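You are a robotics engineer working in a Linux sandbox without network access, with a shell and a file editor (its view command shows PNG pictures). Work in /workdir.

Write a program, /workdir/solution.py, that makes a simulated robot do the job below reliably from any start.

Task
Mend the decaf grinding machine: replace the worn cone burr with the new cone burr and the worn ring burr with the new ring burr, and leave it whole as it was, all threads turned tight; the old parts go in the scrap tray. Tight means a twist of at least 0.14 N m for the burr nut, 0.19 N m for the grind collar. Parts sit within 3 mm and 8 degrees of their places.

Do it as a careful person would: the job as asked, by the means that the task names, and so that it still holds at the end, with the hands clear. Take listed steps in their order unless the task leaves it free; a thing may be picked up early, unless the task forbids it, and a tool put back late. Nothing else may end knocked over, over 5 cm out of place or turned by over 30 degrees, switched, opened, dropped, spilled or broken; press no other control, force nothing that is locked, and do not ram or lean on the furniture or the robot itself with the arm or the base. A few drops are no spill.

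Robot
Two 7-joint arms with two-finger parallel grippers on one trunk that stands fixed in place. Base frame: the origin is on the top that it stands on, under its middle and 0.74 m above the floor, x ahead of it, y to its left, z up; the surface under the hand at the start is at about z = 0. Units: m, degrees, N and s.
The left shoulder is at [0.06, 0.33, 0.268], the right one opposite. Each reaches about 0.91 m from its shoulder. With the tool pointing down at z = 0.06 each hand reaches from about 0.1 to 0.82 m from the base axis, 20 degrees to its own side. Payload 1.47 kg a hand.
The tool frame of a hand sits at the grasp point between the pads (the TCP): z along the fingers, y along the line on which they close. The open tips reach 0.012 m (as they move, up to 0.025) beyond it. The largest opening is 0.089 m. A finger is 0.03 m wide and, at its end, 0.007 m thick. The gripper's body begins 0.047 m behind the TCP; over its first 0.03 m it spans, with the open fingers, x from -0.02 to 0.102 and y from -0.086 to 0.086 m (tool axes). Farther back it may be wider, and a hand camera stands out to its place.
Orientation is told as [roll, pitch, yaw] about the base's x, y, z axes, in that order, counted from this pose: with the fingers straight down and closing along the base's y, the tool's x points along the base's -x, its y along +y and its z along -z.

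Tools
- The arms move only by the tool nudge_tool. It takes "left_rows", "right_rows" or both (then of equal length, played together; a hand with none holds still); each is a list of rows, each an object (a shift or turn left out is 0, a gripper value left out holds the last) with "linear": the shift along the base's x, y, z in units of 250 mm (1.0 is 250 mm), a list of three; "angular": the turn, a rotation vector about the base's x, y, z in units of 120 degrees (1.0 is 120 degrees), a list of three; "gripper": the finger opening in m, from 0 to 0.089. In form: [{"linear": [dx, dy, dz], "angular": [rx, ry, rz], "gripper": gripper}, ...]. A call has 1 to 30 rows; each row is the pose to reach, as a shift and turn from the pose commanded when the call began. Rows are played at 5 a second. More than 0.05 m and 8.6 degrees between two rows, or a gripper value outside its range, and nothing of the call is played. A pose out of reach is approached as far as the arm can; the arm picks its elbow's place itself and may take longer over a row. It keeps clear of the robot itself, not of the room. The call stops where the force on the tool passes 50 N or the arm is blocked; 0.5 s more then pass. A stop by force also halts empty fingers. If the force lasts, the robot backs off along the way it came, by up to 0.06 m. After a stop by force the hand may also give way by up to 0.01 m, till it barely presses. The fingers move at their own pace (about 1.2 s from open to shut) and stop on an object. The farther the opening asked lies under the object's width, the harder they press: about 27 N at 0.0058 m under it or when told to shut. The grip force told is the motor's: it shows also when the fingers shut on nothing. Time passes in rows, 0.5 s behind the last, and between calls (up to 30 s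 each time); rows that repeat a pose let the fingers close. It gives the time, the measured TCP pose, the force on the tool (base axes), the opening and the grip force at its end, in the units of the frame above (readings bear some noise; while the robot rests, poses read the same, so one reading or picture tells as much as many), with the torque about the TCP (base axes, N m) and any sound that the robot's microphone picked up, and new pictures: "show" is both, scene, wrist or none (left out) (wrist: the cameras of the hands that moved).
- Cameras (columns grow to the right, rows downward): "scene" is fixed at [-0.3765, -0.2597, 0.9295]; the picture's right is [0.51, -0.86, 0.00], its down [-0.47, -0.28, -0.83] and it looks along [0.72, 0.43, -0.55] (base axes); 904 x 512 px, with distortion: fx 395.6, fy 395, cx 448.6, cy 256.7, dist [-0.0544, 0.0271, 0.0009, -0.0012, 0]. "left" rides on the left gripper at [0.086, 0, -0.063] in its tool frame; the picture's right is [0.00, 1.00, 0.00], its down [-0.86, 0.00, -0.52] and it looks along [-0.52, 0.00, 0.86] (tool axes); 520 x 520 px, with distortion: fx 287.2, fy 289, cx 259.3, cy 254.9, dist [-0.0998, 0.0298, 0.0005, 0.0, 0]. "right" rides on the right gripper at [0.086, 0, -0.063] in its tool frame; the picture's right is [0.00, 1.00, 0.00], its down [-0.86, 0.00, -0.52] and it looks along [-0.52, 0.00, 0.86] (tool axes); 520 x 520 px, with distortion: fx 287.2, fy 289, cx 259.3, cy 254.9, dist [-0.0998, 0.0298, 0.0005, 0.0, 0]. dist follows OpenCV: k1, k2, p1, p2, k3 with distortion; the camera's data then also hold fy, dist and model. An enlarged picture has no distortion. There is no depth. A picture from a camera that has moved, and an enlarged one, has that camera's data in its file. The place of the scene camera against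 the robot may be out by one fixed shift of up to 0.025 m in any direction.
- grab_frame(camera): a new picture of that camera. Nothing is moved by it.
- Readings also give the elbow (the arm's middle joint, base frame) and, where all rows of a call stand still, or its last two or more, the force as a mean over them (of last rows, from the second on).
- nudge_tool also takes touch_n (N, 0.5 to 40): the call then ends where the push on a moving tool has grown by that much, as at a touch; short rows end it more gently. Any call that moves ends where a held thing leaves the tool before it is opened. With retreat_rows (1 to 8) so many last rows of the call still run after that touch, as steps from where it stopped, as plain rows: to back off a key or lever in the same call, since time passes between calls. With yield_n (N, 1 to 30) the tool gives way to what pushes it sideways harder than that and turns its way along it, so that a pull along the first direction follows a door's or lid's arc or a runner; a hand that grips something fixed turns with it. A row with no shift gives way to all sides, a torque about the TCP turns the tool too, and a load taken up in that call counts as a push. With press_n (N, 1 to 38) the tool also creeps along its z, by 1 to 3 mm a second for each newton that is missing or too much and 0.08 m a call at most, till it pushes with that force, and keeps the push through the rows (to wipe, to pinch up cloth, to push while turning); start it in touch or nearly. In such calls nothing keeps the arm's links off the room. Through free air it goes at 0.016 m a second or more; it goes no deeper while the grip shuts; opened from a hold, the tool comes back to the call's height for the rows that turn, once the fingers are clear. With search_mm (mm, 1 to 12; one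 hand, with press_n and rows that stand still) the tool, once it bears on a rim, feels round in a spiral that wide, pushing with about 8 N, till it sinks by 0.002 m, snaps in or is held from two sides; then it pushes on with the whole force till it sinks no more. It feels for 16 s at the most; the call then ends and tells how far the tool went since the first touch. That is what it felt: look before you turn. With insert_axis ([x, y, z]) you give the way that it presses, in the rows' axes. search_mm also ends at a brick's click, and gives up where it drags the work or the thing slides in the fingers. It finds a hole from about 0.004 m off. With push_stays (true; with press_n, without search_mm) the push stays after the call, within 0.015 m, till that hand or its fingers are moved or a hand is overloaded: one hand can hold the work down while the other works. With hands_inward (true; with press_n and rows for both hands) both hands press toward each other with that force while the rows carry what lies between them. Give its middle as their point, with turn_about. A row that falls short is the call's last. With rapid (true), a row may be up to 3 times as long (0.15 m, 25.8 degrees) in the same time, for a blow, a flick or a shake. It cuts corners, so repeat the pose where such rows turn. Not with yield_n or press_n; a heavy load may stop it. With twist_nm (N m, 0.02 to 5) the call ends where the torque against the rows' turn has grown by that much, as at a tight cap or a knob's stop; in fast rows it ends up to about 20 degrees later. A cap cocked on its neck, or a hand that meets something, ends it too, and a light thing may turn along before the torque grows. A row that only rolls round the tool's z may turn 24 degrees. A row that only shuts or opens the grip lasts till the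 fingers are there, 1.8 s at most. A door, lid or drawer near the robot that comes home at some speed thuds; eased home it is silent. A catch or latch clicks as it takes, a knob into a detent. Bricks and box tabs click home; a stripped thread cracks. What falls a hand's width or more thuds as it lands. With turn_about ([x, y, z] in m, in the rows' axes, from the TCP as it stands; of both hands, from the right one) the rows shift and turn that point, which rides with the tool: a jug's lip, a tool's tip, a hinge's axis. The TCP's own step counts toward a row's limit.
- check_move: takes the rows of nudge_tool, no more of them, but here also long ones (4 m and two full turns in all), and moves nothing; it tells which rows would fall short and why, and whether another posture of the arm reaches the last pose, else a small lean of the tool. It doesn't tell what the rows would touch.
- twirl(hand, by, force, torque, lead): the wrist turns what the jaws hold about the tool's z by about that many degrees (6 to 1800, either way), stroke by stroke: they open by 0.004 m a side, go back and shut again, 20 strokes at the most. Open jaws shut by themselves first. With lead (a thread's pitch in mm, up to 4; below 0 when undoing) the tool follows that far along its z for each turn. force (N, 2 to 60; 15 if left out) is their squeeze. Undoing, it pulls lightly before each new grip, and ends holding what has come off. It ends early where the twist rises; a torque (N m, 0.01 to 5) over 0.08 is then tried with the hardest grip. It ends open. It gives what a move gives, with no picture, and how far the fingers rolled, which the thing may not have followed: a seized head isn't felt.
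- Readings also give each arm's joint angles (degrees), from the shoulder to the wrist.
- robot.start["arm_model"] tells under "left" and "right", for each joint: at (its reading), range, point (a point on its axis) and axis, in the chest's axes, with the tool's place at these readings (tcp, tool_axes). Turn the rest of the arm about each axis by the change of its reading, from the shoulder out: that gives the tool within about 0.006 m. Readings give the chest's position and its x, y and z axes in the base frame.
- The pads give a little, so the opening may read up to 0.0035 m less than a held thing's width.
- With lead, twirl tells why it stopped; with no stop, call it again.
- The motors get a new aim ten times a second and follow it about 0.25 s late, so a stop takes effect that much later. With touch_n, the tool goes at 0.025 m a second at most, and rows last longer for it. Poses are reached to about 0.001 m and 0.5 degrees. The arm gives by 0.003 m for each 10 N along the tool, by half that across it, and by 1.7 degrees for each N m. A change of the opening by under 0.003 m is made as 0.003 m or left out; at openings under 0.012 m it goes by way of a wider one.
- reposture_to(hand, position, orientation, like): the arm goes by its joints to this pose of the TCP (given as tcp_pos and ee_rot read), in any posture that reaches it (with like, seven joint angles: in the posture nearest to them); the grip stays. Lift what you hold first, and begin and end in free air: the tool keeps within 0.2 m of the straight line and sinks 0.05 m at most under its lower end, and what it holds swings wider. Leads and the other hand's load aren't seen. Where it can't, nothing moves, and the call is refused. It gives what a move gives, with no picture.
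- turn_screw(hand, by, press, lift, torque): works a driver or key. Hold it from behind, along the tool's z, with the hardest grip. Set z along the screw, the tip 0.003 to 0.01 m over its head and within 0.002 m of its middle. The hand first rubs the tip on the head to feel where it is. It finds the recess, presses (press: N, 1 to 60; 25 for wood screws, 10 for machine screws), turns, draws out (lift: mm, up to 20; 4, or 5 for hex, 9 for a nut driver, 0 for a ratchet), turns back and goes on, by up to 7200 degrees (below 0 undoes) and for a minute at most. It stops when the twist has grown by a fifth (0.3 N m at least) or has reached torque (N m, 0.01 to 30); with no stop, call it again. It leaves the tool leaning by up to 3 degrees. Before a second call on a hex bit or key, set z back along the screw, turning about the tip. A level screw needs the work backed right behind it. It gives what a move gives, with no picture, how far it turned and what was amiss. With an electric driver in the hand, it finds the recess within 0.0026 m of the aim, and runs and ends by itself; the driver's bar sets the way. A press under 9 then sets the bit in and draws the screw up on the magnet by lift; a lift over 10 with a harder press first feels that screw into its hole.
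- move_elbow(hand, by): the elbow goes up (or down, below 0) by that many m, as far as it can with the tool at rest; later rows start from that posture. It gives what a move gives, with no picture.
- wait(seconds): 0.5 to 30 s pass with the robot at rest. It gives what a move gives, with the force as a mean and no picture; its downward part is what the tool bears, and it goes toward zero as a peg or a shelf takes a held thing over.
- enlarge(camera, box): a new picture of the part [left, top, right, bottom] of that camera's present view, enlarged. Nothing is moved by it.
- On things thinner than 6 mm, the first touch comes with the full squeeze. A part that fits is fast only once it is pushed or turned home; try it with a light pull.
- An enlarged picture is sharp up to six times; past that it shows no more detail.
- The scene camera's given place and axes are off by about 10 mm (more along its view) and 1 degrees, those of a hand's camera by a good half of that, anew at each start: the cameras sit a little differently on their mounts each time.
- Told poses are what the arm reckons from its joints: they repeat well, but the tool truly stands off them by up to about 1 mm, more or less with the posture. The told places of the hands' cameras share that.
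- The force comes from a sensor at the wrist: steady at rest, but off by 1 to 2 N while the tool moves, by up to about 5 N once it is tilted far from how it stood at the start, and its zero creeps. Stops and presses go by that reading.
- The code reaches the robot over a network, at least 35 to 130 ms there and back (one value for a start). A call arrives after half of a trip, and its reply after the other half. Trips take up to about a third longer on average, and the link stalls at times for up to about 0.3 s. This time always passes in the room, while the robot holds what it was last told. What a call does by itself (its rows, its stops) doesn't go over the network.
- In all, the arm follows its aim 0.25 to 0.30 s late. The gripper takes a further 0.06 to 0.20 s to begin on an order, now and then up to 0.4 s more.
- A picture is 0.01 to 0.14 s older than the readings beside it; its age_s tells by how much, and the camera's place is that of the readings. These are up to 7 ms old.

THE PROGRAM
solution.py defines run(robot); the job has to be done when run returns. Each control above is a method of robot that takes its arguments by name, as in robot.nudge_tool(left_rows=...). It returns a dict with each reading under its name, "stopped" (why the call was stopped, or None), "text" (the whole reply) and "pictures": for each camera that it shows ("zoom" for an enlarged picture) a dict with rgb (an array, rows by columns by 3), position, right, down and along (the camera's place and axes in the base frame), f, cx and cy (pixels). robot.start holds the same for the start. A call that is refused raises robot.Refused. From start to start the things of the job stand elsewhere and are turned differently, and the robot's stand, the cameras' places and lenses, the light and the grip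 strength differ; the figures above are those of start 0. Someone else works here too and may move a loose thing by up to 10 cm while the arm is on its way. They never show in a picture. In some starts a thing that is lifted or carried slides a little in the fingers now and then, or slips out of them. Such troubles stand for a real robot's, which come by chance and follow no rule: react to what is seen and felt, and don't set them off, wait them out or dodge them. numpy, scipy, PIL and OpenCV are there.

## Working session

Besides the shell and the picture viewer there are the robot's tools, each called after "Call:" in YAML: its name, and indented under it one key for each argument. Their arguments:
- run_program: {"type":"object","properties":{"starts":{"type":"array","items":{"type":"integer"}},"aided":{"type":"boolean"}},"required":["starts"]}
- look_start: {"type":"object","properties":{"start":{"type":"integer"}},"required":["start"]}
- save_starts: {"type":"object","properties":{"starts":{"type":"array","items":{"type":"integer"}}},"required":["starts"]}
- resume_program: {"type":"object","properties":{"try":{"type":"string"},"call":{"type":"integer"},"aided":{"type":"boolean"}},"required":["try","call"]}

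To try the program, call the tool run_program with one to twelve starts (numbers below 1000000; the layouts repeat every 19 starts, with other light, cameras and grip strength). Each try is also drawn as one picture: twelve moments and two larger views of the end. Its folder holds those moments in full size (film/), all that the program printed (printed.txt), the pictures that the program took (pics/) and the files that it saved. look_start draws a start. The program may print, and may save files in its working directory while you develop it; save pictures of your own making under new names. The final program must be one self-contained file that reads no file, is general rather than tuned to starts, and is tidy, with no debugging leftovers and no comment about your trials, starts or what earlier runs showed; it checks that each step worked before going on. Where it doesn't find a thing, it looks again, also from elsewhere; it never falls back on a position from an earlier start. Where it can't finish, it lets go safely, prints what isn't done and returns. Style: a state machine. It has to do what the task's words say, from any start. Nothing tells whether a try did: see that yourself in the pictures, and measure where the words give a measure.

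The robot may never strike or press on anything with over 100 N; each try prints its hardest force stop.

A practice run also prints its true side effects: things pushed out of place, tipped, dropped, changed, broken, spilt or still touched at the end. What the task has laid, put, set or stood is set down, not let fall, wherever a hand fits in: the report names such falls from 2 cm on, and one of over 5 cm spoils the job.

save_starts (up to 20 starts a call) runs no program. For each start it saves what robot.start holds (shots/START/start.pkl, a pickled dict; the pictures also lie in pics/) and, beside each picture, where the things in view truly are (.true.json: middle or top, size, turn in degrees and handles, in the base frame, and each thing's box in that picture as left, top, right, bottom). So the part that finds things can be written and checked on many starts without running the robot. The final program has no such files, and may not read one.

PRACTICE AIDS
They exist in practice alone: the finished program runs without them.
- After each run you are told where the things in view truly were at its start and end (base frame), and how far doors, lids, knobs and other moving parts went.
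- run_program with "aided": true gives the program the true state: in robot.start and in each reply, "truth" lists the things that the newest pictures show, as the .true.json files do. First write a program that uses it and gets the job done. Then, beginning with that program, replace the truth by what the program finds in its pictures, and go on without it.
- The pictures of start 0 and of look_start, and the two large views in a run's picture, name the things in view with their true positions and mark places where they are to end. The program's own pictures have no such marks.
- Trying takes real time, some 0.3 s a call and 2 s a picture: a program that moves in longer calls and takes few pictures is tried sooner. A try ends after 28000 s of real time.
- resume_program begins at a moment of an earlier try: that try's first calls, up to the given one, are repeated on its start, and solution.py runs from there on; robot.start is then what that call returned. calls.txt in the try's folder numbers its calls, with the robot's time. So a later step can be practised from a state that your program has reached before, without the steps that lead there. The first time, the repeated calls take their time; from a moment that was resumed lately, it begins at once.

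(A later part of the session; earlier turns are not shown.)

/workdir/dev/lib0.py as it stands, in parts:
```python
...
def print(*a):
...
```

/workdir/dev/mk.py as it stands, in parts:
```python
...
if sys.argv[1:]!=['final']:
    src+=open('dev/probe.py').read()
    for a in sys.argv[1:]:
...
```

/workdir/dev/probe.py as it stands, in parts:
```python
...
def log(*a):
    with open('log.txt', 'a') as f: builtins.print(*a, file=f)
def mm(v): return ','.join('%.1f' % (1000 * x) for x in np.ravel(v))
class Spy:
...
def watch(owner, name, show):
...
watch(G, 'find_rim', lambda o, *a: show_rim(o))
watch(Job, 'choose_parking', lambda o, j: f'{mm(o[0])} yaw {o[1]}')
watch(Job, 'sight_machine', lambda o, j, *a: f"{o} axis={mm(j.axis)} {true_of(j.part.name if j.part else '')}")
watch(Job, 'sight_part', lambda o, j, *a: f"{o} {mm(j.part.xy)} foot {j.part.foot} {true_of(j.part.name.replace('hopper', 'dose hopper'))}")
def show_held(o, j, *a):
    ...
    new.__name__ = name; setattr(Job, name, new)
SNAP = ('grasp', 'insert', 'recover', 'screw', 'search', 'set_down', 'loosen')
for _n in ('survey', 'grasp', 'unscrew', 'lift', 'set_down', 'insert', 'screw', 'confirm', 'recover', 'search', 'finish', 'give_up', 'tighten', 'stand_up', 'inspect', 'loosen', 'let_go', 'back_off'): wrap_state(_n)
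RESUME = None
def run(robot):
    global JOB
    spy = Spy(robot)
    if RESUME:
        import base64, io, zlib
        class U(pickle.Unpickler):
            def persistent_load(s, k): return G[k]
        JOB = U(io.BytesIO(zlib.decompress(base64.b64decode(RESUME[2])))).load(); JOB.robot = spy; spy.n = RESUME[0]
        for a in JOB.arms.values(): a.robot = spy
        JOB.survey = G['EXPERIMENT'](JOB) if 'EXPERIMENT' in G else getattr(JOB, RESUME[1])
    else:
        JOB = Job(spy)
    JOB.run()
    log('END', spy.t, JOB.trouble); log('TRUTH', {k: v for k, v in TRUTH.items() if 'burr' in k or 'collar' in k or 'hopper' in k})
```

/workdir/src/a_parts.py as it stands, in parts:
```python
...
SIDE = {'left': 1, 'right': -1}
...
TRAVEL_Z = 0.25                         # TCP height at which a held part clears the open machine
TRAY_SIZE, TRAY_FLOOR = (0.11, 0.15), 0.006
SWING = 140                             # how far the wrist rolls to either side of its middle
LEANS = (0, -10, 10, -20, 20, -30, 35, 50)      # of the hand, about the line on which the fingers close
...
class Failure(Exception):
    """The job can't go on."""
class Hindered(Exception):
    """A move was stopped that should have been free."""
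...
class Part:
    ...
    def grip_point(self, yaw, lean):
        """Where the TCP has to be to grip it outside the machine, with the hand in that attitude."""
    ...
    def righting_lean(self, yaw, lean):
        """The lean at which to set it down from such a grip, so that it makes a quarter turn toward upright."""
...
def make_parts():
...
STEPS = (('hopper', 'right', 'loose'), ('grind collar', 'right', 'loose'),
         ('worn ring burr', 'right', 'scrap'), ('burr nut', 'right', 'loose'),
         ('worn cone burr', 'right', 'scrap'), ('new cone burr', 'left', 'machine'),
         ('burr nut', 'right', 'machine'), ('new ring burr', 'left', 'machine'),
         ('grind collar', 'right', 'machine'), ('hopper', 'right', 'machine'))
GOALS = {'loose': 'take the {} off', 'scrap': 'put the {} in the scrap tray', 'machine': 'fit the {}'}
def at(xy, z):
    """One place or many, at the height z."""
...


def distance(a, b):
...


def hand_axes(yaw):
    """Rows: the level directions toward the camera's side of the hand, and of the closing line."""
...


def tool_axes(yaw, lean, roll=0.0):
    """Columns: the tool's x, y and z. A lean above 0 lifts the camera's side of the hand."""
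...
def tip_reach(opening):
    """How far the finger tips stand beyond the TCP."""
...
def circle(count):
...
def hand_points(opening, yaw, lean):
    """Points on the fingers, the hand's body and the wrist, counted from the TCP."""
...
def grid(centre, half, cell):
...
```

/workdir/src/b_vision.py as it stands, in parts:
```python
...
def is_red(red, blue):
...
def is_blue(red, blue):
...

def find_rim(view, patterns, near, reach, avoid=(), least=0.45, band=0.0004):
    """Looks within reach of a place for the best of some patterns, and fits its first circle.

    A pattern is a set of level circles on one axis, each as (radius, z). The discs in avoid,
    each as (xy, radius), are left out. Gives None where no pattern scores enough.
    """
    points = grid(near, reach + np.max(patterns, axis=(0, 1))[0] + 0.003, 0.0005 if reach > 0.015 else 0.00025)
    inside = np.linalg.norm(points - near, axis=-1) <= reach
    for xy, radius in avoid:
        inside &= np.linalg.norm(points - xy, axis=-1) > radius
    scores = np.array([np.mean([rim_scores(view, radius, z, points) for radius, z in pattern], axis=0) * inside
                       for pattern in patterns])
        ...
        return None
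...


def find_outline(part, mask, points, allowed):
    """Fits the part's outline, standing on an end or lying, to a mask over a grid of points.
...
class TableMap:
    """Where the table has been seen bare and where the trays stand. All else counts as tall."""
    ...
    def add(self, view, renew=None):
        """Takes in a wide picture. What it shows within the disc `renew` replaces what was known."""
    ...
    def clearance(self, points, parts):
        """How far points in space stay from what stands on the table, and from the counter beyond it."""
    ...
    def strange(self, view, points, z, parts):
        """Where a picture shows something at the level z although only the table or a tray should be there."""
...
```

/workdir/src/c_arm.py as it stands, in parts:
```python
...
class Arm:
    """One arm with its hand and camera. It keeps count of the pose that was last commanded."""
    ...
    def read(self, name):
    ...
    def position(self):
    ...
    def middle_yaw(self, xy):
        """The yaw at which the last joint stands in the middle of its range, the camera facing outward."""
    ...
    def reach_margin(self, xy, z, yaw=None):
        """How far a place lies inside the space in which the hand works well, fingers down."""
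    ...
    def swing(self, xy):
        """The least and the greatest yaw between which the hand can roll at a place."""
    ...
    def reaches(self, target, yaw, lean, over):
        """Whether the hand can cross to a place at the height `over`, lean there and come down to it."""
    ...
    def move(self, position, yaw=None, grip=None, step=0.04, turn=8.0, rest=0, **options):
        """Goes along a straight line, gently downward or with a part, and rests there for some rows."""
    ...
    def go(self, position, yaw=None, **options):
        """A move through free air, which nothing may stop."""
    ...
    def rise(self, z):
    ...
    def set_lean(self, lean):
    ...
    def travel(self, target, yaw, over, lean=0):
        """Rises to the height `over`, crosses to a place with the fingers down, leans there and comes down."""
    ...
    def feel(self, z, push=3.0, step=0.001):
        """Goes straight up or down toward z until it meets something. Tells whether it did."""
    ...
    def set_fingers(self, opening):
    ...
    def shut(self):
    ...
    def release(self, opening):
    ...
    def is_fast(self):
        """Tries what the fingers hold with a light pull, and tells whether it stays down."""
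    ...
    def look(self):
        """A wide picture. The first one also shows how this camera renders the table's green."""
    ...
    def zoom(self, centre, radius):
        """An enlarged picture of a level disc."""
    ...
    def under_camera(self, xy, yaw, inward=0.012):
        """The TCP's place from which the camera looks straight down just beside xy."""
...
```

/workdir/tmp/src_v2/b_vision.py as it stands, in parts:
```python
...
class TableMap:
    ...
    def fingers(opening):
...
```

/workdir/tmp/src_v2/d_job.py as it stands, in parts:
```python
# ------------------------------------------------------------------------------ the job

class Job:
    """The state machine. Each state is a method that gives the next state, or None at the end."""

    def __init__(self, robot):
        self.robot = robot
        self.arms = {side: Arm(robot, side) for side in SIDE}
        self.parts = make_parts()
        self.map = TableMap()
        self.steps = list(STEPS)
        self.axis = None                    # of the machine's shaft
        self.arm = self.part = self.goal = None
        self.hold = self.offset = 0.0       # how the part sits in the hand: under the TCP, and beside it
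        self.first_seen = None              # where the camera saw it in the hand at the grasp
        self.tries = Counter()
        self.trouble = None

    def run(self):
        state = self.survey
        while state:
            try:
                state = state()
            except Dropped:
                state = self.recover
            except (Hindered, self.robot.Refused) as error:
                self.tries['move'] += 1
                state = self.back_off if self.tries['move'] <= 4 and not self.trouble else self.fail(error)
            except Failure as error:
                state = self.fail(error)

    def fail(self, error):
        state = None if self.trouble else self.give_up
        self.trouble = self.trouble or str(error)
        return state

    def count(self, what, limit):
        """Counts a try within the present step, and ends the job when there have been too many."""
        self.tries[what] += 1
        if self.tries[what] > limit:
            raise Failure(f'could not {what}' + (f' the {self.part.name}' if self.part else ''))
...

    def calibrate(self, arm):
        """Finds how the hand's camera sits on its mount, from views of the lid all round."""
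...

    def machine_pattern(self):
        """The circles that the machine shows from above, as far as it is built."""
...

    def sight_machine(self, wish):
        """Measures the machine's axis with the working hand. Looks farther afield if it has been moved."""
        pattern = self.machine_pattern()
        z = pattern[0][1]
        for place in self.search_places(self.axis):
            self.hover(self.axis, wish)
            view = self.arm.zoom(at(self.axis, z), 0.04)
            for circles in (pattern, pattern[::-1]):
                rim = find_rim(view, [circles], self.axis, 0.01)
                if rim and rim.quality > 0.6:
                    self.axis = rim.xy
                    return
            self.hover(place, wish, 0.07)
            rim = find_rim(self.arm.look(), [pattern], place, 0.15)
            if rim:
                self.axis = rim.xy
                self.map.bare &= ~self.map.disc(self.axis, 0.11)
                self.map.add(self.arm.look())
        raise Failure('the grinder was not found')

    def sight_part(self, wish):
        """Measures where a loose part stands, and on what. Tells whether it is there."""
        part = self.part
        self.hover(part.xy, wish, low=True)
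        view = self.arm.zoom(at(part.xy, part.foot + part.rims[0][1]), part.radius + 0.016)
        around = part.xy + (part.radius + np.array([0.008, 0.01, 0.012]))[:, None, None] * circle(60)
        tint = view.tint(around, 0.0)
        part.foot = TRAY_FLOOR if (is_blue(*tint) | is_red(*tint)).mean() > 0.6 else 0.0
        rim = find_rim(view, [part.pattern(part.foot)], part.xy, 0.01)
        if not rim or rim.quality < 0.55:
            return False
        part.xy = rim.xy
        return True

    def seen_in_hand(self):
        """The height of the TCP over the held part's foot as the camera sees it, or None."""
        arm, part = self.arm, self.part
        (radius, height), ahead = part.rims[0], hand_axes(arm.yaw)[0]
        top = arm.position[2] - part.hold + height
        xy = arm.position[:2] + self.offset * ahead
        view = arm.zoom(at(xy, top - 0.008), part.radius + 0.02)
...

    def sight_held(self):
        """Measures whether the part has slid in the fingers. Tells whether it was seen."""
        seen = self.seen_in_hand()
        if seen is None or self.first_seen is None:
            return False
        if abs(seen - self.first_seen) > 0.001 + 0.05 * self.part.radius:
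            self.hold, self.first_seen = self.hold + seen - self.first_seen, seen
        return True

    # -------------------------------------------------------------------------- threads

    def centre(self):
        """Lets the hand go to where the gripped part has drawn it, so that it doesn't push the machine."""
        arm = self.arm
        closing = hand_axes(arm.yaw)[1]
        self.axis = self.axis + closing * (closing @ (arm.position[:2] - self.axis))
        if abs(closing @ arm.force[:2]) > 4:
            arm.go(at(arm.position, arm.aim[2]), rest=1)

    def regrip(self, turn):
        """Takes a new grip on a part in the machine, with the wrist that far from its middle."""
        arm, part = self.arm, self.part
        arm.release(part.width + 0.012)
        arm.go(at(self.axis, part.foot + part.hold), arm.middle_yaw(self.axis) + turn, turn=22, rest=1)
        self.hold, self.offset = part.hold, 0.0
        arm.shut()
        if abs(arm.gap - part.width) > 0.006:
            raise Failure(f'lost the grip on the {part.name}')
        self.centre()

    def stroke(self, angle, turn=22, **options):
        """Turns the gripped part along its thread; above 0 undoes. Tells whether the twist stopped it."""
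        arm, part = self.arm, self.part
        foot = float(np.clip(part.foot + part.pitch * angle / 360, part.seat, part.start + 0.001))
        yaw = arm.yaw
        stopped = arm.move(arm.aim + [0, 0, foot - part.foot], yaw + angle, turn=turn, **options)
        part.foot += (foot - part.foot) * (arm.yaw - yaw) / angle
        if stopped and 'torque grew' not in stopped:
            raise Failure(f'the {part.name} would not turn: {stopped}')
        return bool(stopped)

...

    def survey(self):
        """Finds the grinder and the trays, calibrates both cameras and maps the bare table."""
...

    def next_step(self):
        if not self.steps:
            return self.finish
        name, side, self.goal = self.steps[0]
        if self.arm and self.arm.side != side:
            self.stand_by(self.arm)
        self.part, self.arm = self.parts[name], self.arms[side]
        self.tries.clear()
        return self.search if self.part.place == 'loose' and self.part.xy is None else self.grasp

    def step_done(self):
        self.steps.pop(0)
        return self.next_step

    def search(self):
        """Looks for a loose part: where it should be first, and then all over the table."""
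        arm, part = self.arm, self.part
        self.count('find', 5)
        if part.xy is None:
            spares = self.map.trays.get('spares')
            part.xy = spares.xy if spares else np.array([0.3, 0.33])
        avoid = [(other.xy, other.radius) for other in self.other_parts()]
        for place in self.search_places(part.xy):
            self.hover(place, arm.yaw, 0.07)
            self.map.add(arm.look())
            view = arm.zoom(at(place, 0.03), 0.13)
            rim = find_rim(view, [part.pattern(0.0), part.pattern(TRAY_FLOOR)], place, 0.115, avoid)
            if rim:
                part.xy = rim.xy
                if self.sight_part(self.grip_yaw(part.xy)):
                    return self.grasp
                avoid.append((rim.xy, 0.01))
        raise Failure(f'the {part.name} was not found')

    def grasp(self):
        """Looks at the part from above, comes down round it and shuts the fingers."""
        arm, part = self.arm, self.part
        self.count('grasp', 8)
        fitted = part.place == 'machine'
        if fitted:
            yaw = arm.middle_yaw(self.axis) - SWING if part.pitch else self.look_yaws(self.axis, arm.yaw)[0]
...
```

```bash
cd /workdir; python3 - <<'E'
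old=open('tmp/src_v2/d_job.py').read()
def cut(a,b): return old[old.index(a):old.index(b)]
calibrate=cut('    def calibrate(self, arm):','    def machine_pattern(self):')
machine_pattern=cut('    def machine_pattern(self):','    def sight_machine(self, wish):')
seen=cut('    def seen_in_hand(self):','    def sight_held(self):')
centre=cut('    def centre(self):','    def regrip(self, turn):')
survey=cut('    def survey(self):','    def next_step(self):')
new='''# ------------------------------------------------------------------------------ the job

class Job:
    """The state machine. Each state is a method that gives the next state, or None at the end."""

    def __init__(self, robot):
        self.robot = robot
        self.arms = {side: Arm(robot, side) for side in SIDE}
        self.parts = make_parts()
        self.map = TableMap()
        self.steps, self.undone = list(STEPS), []
        self.axis = None                    # of the machine's shaft
        self.part = self.side = self.goal = None        # of the present step
        self.arm = self.arms['right']       # the one at work
        self.hold = self.offset = 0.0       # how the part sits in the hand: under the TCP, and beside it
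        self.grip = (0.0, 0)                # the hand's yaw and lean at the grasp
        self.first_seen = None              # the hold as the camera saw it at the grasp
        self.tries, self.bad_grips = Counter(), []

    def run(self):
        state = self.survey
        while state:
            try:
                state = state()
            except Dropped:
                state = self.recover
            except (Hindered, self.robot.Refused) as error:
                print(f'Hindered: {error}')
                state = self.back_off
            except Failure as error:
                print(f'Stopped: {error}.')
                state = self.give_up

    def count(self, what, limit):
        """Counts a try within the present step, and ends the step when there have been too many."""
        self.tries[what] += 1
        if self.tries[what] > limit:
            raise Failure(f'could not {what}' + (f' the {self.part.name}' if self.part else ''))

    # -------------------------------------------------------------------------- places

    def fitted(self, name):
        return self.parts[name].place == 'machine'

    @property
    def square(self):
        """Whether the part was gripped upright, from straight above."""
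        return self.part.pose == 'upright' and not self.grip[1]

    @property
    def clear_z(self):
        """The height at which the hand may cross the table."""
        if self.fitted('hopper') or self.parts['hopper'].pose == 'unknown':
            return 0.31
        return max(TRAVEL_Z, 0.2 + self.hold) if self.arm.holding else TRAVEL_Z

    def stand_by(self, arm):
        arm.travel(np.array([0.26, 0.52 * SIDE[arm.side], 0.42]), 180 * SIDE[arm.side], self.clear_z)

    def use(self, side):
        if self.arm.side != side:
            self.stand_by(self.arm)
            self.arm, self.bad_grips = self.arms[side], []

    def other_parts(self):
        return [part for part in self.parts.values()
                if part is not self.part and part.place in ('loose', 'scrap') and part.xy is not None]

    def yaws(self, xy):
        return self.arm.middle_yaw(xy) + np.linspace(-SWING, SWING, 21)

    def look_margin(self, xy, yaw, inward=0.012):
        """How well the hand can stand to look down on a place: within reach, and over the table."""
        place = self.arm.under_camera(xy, yaw, inward)
        hand = hand_points(0.089, yaw, 0)
        ahead = place[..., 0] + hand[hand[:, 2] < 0.05, 0].max()
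        return np.minimum(self.arm.reach_margin(place, self.clear_z, yaw), self.map.front + 0.03 - ahead)

    def look_yaws(self, xy, wish, inward=0.012):
        """Yaws for looking down on a place: the good ones first, and of those the nearest to a wish."""
        return sorted(self.yaws(xy),
                      key=lambda yaw: 1e-5 * abs(yaw - wish) - min(self.look_margin(xy, yaw, inward), 0.01))

    def room(self, points, yaw, lean):
        """The room round the open hand, for one place of the TCP or many. The end of its reach counts as a wall."""
        hand = points[..., None, :] + hand_points(self.part.opening, yaw, lean)
        wrist = points[..., :2] - 0.2 * tool_axes(yaw, lean)[:2, 2]
        return np.minimum(self.map.clearance(hand, self.other_parts()).min(-1),
                          self.arm.reach_margin(wrist, 0.0, yaw) + 0.01)

    def choose_grip(self):
        """The yaw and lean for gripping the loose part, or None. Grips that let it be righted come first."""
        arm, part = self.arm, self.part
        yaws = self.yaws(part.xy)
        if part.pose == 'lying':
            yaws = np.degrees(np.arctan2(part.heading[1], part.heading[0])) + 180 * np.arange(-3, 4)
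            yaws = yaws[np.abs(yaws - arm.middle_yaw(part.xy)) < SWING + 15]
        options = []
        for yaw in yaws:
            ease = 0.3 * min(self.look_margin(part.xy, yaw), 0.01) - 1e-5 * abs(yaw - arm.yaw)
            for lean in LEANS:
                room = self.room(part.grip_point(yaw, lean), yaw, lean)
                rights = self.goal != 'scrap' and part.righting_lean(yaw, lean) != lean and room > 0.004
                if room > -0.003 and not any(abs(yaw - bad[0]) < 25 and lean == bad[1] for bad in self.bad_grips):
                    score = min(room, 0.02) + ease + 0.1 * rights - 0.02 * bool(lean) - 2e-4 * abs(lean)
                    options.append((score, yaw, lean))
        for _, yaw, lean in sorted(options, reverse=True)[:60]:
            if arm.reaches(part.grip_point(yaw, lean), yaw, lean, self.clear_z):
                return yaw, lean
        return None

    def choose_place(self, places, foot, leans, least=0.0):
        """The place and the yaw that leave most room for the held part, and for the hand at each lean; or None."""
        arm = self.arm
        floor = self.map.clearance(at(places, foot), self.other_parts()) - self.part.radius - 0.012
        options = []
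        for yaw in SIDE[arm.side] * np.arange(0, 450, 15.0):
            open_ = (np.abs(yaw - arm.middle_yaw(places)) <= SWING) & (floor > least)
            if open_.any():
                room = np.min([floor[open_], self.look_margin(places[open_], yaw) + 0.02]
                              + [self.room(at(places[open_], foot + 0.028), yaw, lean) for lean in leans], axis=0)
                options.append((room.max(), yaw, tuple(places[open_][room.argmax()])))
        for room, yaw, xy in sorted(options, reverse=True):
            if room > least and all(arm.reaches(at(xy, foot + 0.028), yaw, lean, self.clear_z) for lean in leans):
                return np.array(xy), yaw
        return None

    def parking_place(self):
        """A place on the table that was seen bare just now, with the hand's yaw and lean for setting down there."""
        arm, part = self.arm, self.part
        places = self.map.POINTS[::3, ::3].reshape(-1, 2)
        places = places[np.all([hand.reach_margin(places, TRAVEL_Z) > 0.01 for hand in (arm, self.arms[self.side])]
                               + [tray.inside(places) < 0 for tray in self.map.trays.values()], axis=0)]
        lean = part.righting_lean(*self.grip)
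        ends_upright = part.pose in ('upright', 'unknown') or part.pose == 'lying' and lean != self.grip[1]
        next_grips = {0} if ends_upright or self.goal == 'scrap' else {-30, 50}
        for leans in ({lean} | next_grips, {lean, 0}):
            for _ in range(4):
                choice = self.choose_place(places, 0.0, leans)
                if not choice:
                    break
                self.hover(*choice, 0.05)
                self.map.add(arm.look(), renew=(choice[0], part.radius + 0.02))
                places = places[np.linalg.norm(places - choice[0], axis=1) > 0.02]
                choice = self.choose_place(choice[0][None], 0.0, leans, least=-0.004)
                if choice:
                    return *choice, lean, 0.0
        raise Failure(f'there is no room on the table for the {part.name}')

    def scrap_place(self):
        """A free place toward one end of the scrap tray, which is looked for anew."""
        last = self.map.trays.get('scrap')
        for place in self.search_places(last.xy if last else [0.3, -0.3]):
            self.hover(place, self.arm.yaw, 0.07)
            tray = self.map.add(self.arm.look()).get('scrap')
            if tray:
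                places = grid(tray.xy, 0.06, 0.004).reshape(-1, 2)
                places = places[(tray.inside(places) > 0) & (np.abs((places - tray.xy) @ tray.along) > 0.02)]
                for lean in self.grip[1] + np.array([0, -10, 10]):
                    choice = self.choose_place(places, TRAY_FLOOR, [lean], least=-0.008)
                    if choice:
                        return *choice, lean, TRAY_FLOOR
        raise Failure('no place was found in the scrap tray')

    def search_places(self, xy):
        """That place, and then places all over the table that the arm reaches, the nearest first."""
        places = np.array([(x, y) for x in (0.13, 0.3) for y in np.linspace(-0.6, 0.6, 9)])
        places = sorted(places[self.arm.reach_margin(places, self.clear_z) > -0.04], key=lambda p: distance(p, xy))
        return [np.asarray(xy)] + places

    # -------------------------------------------------------------------------- looking

    def hover(self, xy, wish, inward=0.012, low=False):
        """Brings the camera over a place, or as near to it as the arm reaches."""
        arm = self.arm
        home = np.array([0.28, 0.1 * SIDE[arm.side]])
        for yaw in self.look_yaws(xy, wish, inward):
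            place, z = arm.under_camera(xy, yaw, inward), self.clear_z
            while arm.reach_margin(place, z) < -0.01:
                place = place + 0.05 * (home - place)
            if low and abs(yaw - wish) < 20 and z == TRAVEL_Z and self.room(at(place, 0.15), yaw, 0) > 0.01:
                z = 0.15
            if arm.reaches(at(place, z), yaw, 0, self.clear_z):
                return arm.travel(at(place, z), yaw, self.clear_z)
        raise Hindered(f'the {arm.side} hand found no way to look')

'''+calibrate+machine_pattern+'''    def sight_machine(self, wish):
        """Measures the machine's axis with the working hand. Looks farther afield if it has been moved."""
        pattern = self.machine_pattern()
        for place in self.search_places(self.axis):
            self.hover(self.axis, wish)
            view = self.arm.zoom(at(self.axis, pattern[0][1]), 0.04)
            for circles in (pattern, pattern[::-1]):
                rim = find_rim(view, [circles], self.axis, 0.01)
                if rim and rim.quality > 0.6:
                    self.axis = rim.xy
                    return
            self.hover(place, wish, 0.07)
            view = self.arm.look()
            rim = find_rim(view, [pattern], place, 0.15)
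            if rim:
                self.axis = rim.xy
                self.map.add(view, renew=(self.axis, 0.13))
        raise Failure('the grinder was not found')

    def sight_outline(self, view, near, reach, avoid=()):
        """Looks for the loose part by its outline alone, whichever way up it is."""
        part = self.part
        points = grid(near, reach + part.radius + part.height, 0.001 if reach > 0.05 else 0.0005)
        mask = self.map.strange(view, points, part.foot + part.radius, self.other_parts())
        return find_outline(part, mask, points, within(points, near, reach, avoid))

    def sight_part(self, wish):
        """Measures where a loose part is, on what, and which way up. Tells whether it is there."""
        part = self.part
        known = part.pose == 'upright'
        self.hover(part.xy, wish, low=known)
        view = self.arm.zoom(at(part.xy, part.foot + part.rims[0][1]), part.radius + (0.016 if known else 0.04))
        around = part.xy + (part.radius + np.array([0.008, 0.01, 0.012]))[:, None, None] * circle(60)
        tint = view.tint(around, 0.0)
        part.foot = TRAY_FLOOR if (is_blue(*tint) | is_red(*tint)).mean() > 0.5 else 0.0
        xy, heading = not known and self.sight_outline(view, part.xy, 0.025) or (part.xy, None)
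        if heading is not None:
            part.pose, part.xy, part.heading = 'lying', xy, heading
            return True
        rims = {pose: find_rim(view, [part.pattern(part.foot, pose)], xy, 0.01, least=0.45 if known else 0.6)
                for pose in (['upright'] if known else ['upright', 'inverted'])}
        poses = [pose for pose, rim in rims.items() if rim and rim.quality > 0.55]
        if poses:
            part.pose = max(poses, key=lambda pose: rims[pose].score)
            part.xy = rims[part.pose].xy
        return bool(poses)

    def look_round(self):
        """Looks for the loose part with the working hand, first where it should be and then all over the table."""
        arm, part = self.arm, self.part
        avoid = [(other.xy, other.radius) for other in self.other_parts()]
        last = part.xy
        for place in self.search_places(last):
            self.hover(place, arm.yaw, 0.07)
            self.map.add(arm.look())
            view = arm.zoom(at(place, 0.03), 0.13)
            rim = find_rim(view, [part.pattern(0.0), part.pattern(TRAY_FLOOR)], place, 0.115, avoid)
            outline = part.pose != 'upright' and self.sight_outline(view, place, 0.115, avoid)
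            for part.xy in ([outline[0]] if outline else []) + ([rim.xy] if rim else []):
                if self.sight_part(arm.yaw):
                    return True
        part.xy = last
        return False

'''+seen+'''    def sight_held(self):
        """Measures whether the part has slid in the fingers. Tells whether it is still to be seen there."""
        if self.first_seen is None:
            return True
        seen = self.seen_in_hand() or self.seen_in_hand()
        if seen and abs(seen - self.first_seen) > 0.001 + 0.05 * self.part.radius:
            self.hold, self.first_seen = self.hold + seen - self.first_seen, seen
        return bool(seen)

    # -------------------------------------------------------------------------- handling

    def close_on(self, target, yaw, lean, above, opening):
        """Comes down round the part, by feel from the height `above` on, and grips it. Tells whether that worked."""
        arm, part = self.arm, self.part
        self.grip, self.first_seen = (yaw, lean), None
        if lean or abs(yaw - arm.yaw) > 20:
            arm.rise(self.clear_z)
        arm.go(at(target, arm.aim[2]), yaw, grip=opening)
        arm.set_lean(lean)
        arm.go(at(target, min(above, arm.aim[2])), rest=1)
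        if not arm.feel(target[2], push=4, step=0.004):
            arm.shut()
            self.hold = arm.position[2] - part.foot
            held = 0.8 * part.width < arm.gap < 2 * part.radius + 0.014
            if self.square:
                self.offset = float(hand_axes(yaw)[0] @ (target - arm.position)[:2])
                self.first_seen = self.seen_in_hand()
                held = abs(arm.gap - part.width) < 0.004 and abs((self.first_seen or self.hold) - self.hold) < 0.004
            if held:
                return True
            arm.release(opening)
        arm.rise(self.clear_z)
        return False

    def put_down(self, xy, yaw, lean, foot):
        """Lowers the held part until it is borne, and lets go of it."""
        arm, part = self.arm, self.part
        level = self.square and not lean
        arm.travel(at(xy, foot + (self.hold + 0.03 if level else 0.12)), yaw, self.clear_z, lean)
        if level:
            self.sight_held()
        if not arm.feel(foot + self.hold + 0.004, step=0.003 if level else 0.002):
            arm.feel(foot + 0.012, push=2 if level else 3)
        if arm.position[2] > foot + self.hold + (0.015 if level else 0.04):
            raise Hindered(f'something is in the way of the {part.name}')
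        arm.release(min(arm.gap + 0.014, 0.089))
        part.place, part.foot, part.pose = 'loose', foot, 'upright' if level else 'unknown'
        part.xy = (arm.position + 0.015 * tool_axes(yaw, lean)[:, 2])[:2]
        arm.rise(self.clear_z)
        self.bad_grips.clear()

    def feel_in(self, middle):
        """Lowers the held part at and round a place until it sinks in. Tells whether it did."""
        arm, part = self.arm, self.part
        target = part.start or part.seat
        home = target + 0.4 * min(part.entry - target, 0.01)
        places = list(middle + np.r_[[(0, 0)], 0.0009 * circle(6)[[0, 3, 1, 4, 2, 5]], 0.0019 * circle(11)])
        touches = []
        while places:
            arm.go(at(places.pop(0), part.entry + self.hold + 0.003), rest=2)
            for _ in range(2):
                arm.feel(target + part.hold - 0.004)
                if not home < arm.position[2] - self.hold < part.entry - 0.004:
                    break
            if arm.position[2] - self.hold < home:
                return True
            # Its foot can't be stopped above the entry: a higher touch shows that it has slid in the fingers.
            self.hold = max(self.hold, arm.position[2] - part.entry)
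            touches = sorted(touches + [arm.position], key=lambda touch: touch[2])
            if touches[0][2] - self.hold < home:
                places.insert(0, touches.pop(0))
            arm.go(at(arm.aim, part.entry + self.hold + 0.003))
        return False

'''+centre+'''    def regrip(self, yaw):
        """Takes a new grip on a part in the machine."""
        arm, part = self.arm, self.part
        arm.release(part.width + 0.012)
        arm.move(at(self.axis, part.foot + part.hold), yaw, turn=22, rest=1)
        self.hold, self.offset = part.hold, 0.0
        arm.shut()
        if abs(arm.gap - part.width) > 0.006:
            raise Dropped
        self.centre()

    def stroke(self, yaw, turn=22, **options):
        """Turns the gripped part along its thread; a rising yaw undoes. Tells whether the twist stopped it."""
        arm, part = self.arm, self.part
        begin = arm.yaw
        foot = float(np.clip(part.foot + part.pitch * (yaw - begin) / 360, part.seat, part.start + 0.001))
        stopped = arm.move(arm.aim + [0, 0, foot - part.foot], yaw, turn=turn, **options) or ''
        part.foot += (foot - part.foot) * (arm.yaw - begin) / (yaw - begin)
        if stopped not in ('', 'out of reach') and 'torque grew' not in stopped:
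            raise Hindered(f'the {part.name} would not turn: {stopped}')
        return 'torque grew' in stopped

    # -------------------------------------------------------------------------- states

'''+survey+'''    def next_step(self):
        if not self.steps:
            return self.finish
        name, self.side, self.goal = self.steps[0]
        self.part = self.parts[name]
        self.use(self.side)
        self.tries.clear()
        self.bad_grips.clear()
        return self.fetch

    def step_done(self):
        self.steps.pop(0)
        return self.next_step

    def fetch(self):
        if self.part.place == 'machine':
            return self.grasp
        return self.search if self.part.xy is None or self.part.pose == 'unknown' else self.pick_up

    def search(self):
        """Looks for a loose part with both hands; if it was taken to stand upright, then also for it any way up."""
        part = self.part
        self.count('find', 8)
        if part.xy is None:
            spares = self.map.trays.get('spares')
            part.xy = spares.xy if spares else np.array([0.3, 0.33])
        for side in sorted(SIDE, key=lambda side: side != self.arm.side):
            self.use(side)
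            if self.look_round():
                return self.pick_up
        if part.pose == 'upright':
            part.pose = 'unknown'
            return self.search
        return self.grope

    def grope(self):
        """A part that fell and is nowhere to be seen may lie askew in the machine's mouth. Feels for it there."""
        self.use(self.side)
        arm, part = self.arm, self.part
        part.pose, part.foot = 'unknown', part.seat
        target = at(self.axis, part.seat + 0.015 + tip_reach(part.width))
        for turn in (0, 90, 45, -45, -90) if self.tries['keep hold of'] else ():
            arm.travel(at(target, self.clear_z), arm.middle_yaw(self.axis) + turn, self.clear_z)
            if self.close_on(target, arm.yaw, 0, part.seat + part.height + 0.06, 0.089):
                self.hold += 0.01
                if not arm.feel(target[2] + 0.03, push=6, step=0.002):
                    return self.lift
                arm.release(0.089)
        raise Failure(f'the {part.name} was not found')

    def pick_up(self):
        """Grips a loose part. If this hand can't get at it, the other one tries."""
        part = self.part
        self.count('pick up', 14)
        grip = self.choose_grip()
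        if not grip:
            self.count('get at', 2)
            self.use('left' if self.arm.side == 'right' else 'right')
            return self.pick_up
        if part.pose == 'upright' and not self.sight_part(grip[0]):
            return self.search
        target = part.grip_point(*grip)
        roomy = part.pose == 'upright' and not grip[1] and self.room(target + [0, 0, 0.02], *grip) > 0.008
        if self.close_on(target, *grip, part.top + 0.035 if roomy else 0.2, part.opening):
            return self.lift
        self.bad_grips.append(grip)
        return self.pick_up if part.pose == 'upright' else self.search

    def grasp(self):
        """Grips a part that is in the machine."""
        self.use(self.side)
        arm, part = self.arm, self.part
        self.count('grasp', 8)
        yaw = arm.swing(self.axis)[0] if part.pitch else self.look_yaws(self.axis, arm.yaw)[0]
        self.sight_machine(yaw)
        held = self.close_on(at(self.axis, part.foot + part.hold), yaw, 0, part.top + 0.035, part.opening)
        return self.loosen if held else self.grasp

    def loosen(self):
        """Unscrews the gripped part, stroke by stroke, until it gives to a light pull, and draws it out."""
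        arm, part = self.arm, self.part
        least, most = arm.swing(self.axis)
        self.centre()
        while part.pitch and (part.foot < part.start - 1.5 * part.pitch or arm.is_fast()):
            self.count('unscrew', 40)
            if arm.yaw > least + 30:
                self.regrip(least)
            self.stroke(most)
        if part.pitch:
            self.first_seen = self.seen_in_hand()
        arm.holding = True
        if arm.feel(part.entry + self.hold + 0.003, push=5, step=0.002):
            self.count('free', 4)
            arm.go(at(arm.aim, part.foot + self.hold))
            self.regrip(least)
            if part.pitch:
                self.stroke(most)
            return self.loosen
        return self.lift

    def lift(self):
        """Raises the part to the carrying height, and sees that it has come along."""
        arm, part = self.arm, self.part
        arm.holding, part.place = True, 'hand'
        arm.rise(self.clear_z)
        if not self.sight_held():
            arm.feel(part.foot + self.hold, step=0.003)
            raise Dropped
        arm.rise(self.clear_z)
        return self.insert if self.goal == 'machine' and self.square and arm.side == self.side else self.set_down

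    def set_down(self):
        """Sets the held part in the scrap tray or on a bare place of the table, and looks how it has come to rest."""
        arm, part = self.arm, self.part
        self.count('set down', 10)
        self.put_down(*self.scrap_place() if self.goal == 'scrap' and arm.side == self.side else self.parking_place())
        if not self.sight_part(arm.yaw):
            return self.search
        if self.goal == 'scrap':
            done = part.foot == TRAY_FLOOR and self.map.trays['scrap'].inside(part.xy) > 0.01
        else:
            done = self.goal == 'loose' and part.pose == 'upright'
        if done:
            part.place = self.goal
            return self.step_done
        self.use(self.side)
        return self.pick_up

    def insert(self):
        """Brings the held part over the machine's axis and lowers it in. Failing that, takes a new grip on it."""
        arm, part = self.arm, self.part
        self.count('insert', 6)
        yaw = arm.swing(self.axis)[1] if part.pitch else self.look_yaws(self.axis, arm.yaw)[0]
        self.sight_machine(yaw)
        middle = self.axis - self.offset * hand_axes(yaw)[0]
        arm.go(at(middle, arm.aim[2]), yaw)
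        arm.go(at(middle, part.entry + self.hold + 0.02))
        self.sight_held()
        if self.feel_in(middle):
            return self.screw if part.pitch else self.let_go
        arm.rise(self.clear_z)
        return self.set_down

    def screw(self):
        """Starts the thread, makes sure that it has caught, runs the part down it and tightens it."""
        arm, part = self.arm, self.part
        least, most = arm.swing(self.axis)
        twist = part.tight + 0.08
        part.foot = part.start
        arm.go(arm.position - [0, 0, 0.0005])
        self.stroke(least, turn=12)
        arm.holding, part.place = False, 'machine'
        caught = False
        while not caught or part.foot > part.seat + 1.3 * part.pitch:
            self.regrip(most)
            if self.stroke(least, twist_nm=twist + 0.1) and part.foot < part.start - part.pitch:
                break
            caught = caught or arm.is_fast()
            if not caught and part.foot < part.start - 2 * part.pitch:
                return self.lift
        stops = 0
        for _ in range(12):
            self.regrip(min(most, least + 230))
            stops = stops + 1 if self.stroke(max(least, arm.yaw - 170), turn=6, twist_nm=twist) else 0
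            if stops == 2:
                return self.let_go
        return self.loosen

    def let_go(self):
        """Opens the hand and feels whether the part's top is as low as it is when the part is home."""
        arm, part = self.arm, self.part
        arm.release(part.opening)
        part.place = 'machine'
        top = part.height + tip_reach(part.probe)
        arm.go(at(self.axis, part.seat + top + 0.012))
        arm.set_fingers(part.probe)
        for _ in range(2):
            touched = arm.feel(part.seat + top - 0.005)
            excess = arm.position[2] - top - part.seat
            if excess < 0.002:
                break
        arm.rise(self.clear_z)
        if not touched:
            raise Dropped
        part.foot = part.seat if excess < 0.002 else part.seat + excess
        return self.step_done if excess < 0.002 else self.grasp

    def recover(self):
        """The part has left the fingers. Looks whether it sits in the machine; if not, it has to be searched for."""
        arm, part = self.arm, self.part
        print(f'The {part.name} has slipped out of the fingers.')
        part.place, part.pose, part.xy, part.foot = 'loose', 'unknown', arm.position[:2], 0.0
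        arm.release(part.opening)
        self.count('keep hold of', 5)
        if distance(part.xy, self.axis) < 0.12:
            self.hover(self.axis, arm.yaw)
            view = arm.zoom(at(self.axis, 0.17), 0.05)
            levels = np.arange(part.seat, (part.start or part.seat) + 0.002, 0.003)
            rim = find_rim(view, [part.pattern(foot) for foot in levels], self.axis, 0.003, least=0.6)
            if rim and rim.quality > 0.6:
                part.place, part.pose, part.foot = 'machine', 'upright', part.start or part.seat
        return self.fetch

    def back_off(self):
        """A move was hindered. Goes up into free air and takes up the step again, in another way if it can."""
        arm = self.arm
        self.count('move freely with' if self.part else 'move freely', 4)
        if not self.part:
            return self.survey
        if arm.holding:
            return self.lift
        self.bad_grips.append(self.grip)
        arm.release(self.part.opening)
        arm.rise(self.clear_z)
        return self.fetch

    def give_up(self):
        """The present step can't be done. Sets down what the hand holds; a lost worn part holds nothing else up."""
        arm, part = self.arm, self.part
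        troubles = (Failure, Hindered, Dropped, self.robot.Refused)
        with suppress(*troubles):
            if arm.holding:
                self.put_down(*self.parking_place())
        with suppress(*troubles):
            if arm.holding:
                arm.feel(0.012, step=0.003)
            arm.release(min(arm.gap + 0.02, 0.089))
        last = 1 if self.goal == 'scrap' and part.place != 'machine' else len(self.steps)
        self.undone, self.steps = self.undone + self.steps[:last], self.steps[last:]
        return self.next_step

    def finish(self):
        for arm in self.arms.values():
            with suppress(Hindered, self.robot.Refused):
                self.stand_by(arm)
        for name, _, goal in self.undone:
            print('Not done:', GOALS[goal].format(name))
        if not self.undone:
            print('The grinder has its new burrs and is whole again.')


def run(robot):
    Job(robot).run()
'''
open('src/d_job.py','w').write(new)
s=open('src/b_vision.py').read()
a='''    inside = np.linalg.norm(points - near, axis=-1) <= reach
    for xy, radius in avoid:
        inside &= np.linalg.norm(points - xy, axis=-1) > radius
'''
assert a in s
s=s.replace(a,"    inside = within(points, near, reach, avoid)\n")
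s=s.replace('''def find_rim(view,''','''def within(points, near, reach, avoid):
    """Which points lie within reach of a place, but outside the discs in avoid, each given as (xy, radius)."""
    inside = np.linalg.norm(points - near, axis=-1) <= reach
    for xy, radius in avoid:
        inside &= np.linalg.norm(points - xy, axis=-1) > radius
    return inside


def find_rim(view,''')
s=s.replace('''    A pattern is a set of level circles on one axis, each as (radius, z). The discs in avoid,
    each as (xy, radius), are left out. Gives None where no pattern scores enough.
''','''    A pattern is a set of level circles on one axis, each as (radius, z). Gives None where none scores enough.
''')
open('src/b_vision.py','w').write(s)
p=open('dev/probe.py').read()
p=p.replace("watch(Job, 'choose_parking', lambda o, j: f'{mm(o[0])} yaw {o[1]}')",
"""watch(Job, 'choose_place', lambda o, j, pl, foot, leans, *a: (o and f'{mm(o[0])} yaw {o[1]} room {j.room(at(o[0], foot + 0.028), o[1], list(leans)[0]) * 1000:.0f}', leans))
watch(Job, 'choose_grip', lambda o, j: o and f'yaw {o[0]:.0f} lean {o[1]} room {j.room(j.part.grip_point(*o), *o) * 1000:.0f}')
watch(G, 'find_outline', lambda o, *a: o and (mm(o[0]), None if o[1] is None else round(np.degrees(np.arctan2(o[1][1], o[1][0])))))""")
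p=p.replace("foot {j.part.foot} {true_of","foot {j.part.foot} {j.part.pose} {true_of")
p=p.replace("SNAP = ('grasp',","SNAP = ('pick_up', 'grope', 'grasp',").replace("'let_go', 'back_off')","'let_go', 'back_off', 'pick_up', 'grope')")
p=p.replace("log('END', spy.t, JOB.trouble)","log('END', spy.t, JOB.undone)")
p=p.replace("def mm(v)","def print(*a): log('PRINT', *a); builtins.print(*a)\ndef mm(v)",1)
open('dev/probe.py','w').write(p)
E
python3 dev/mk.py; awk 'length>120' src/*.py
```

```text
lines 1423
```

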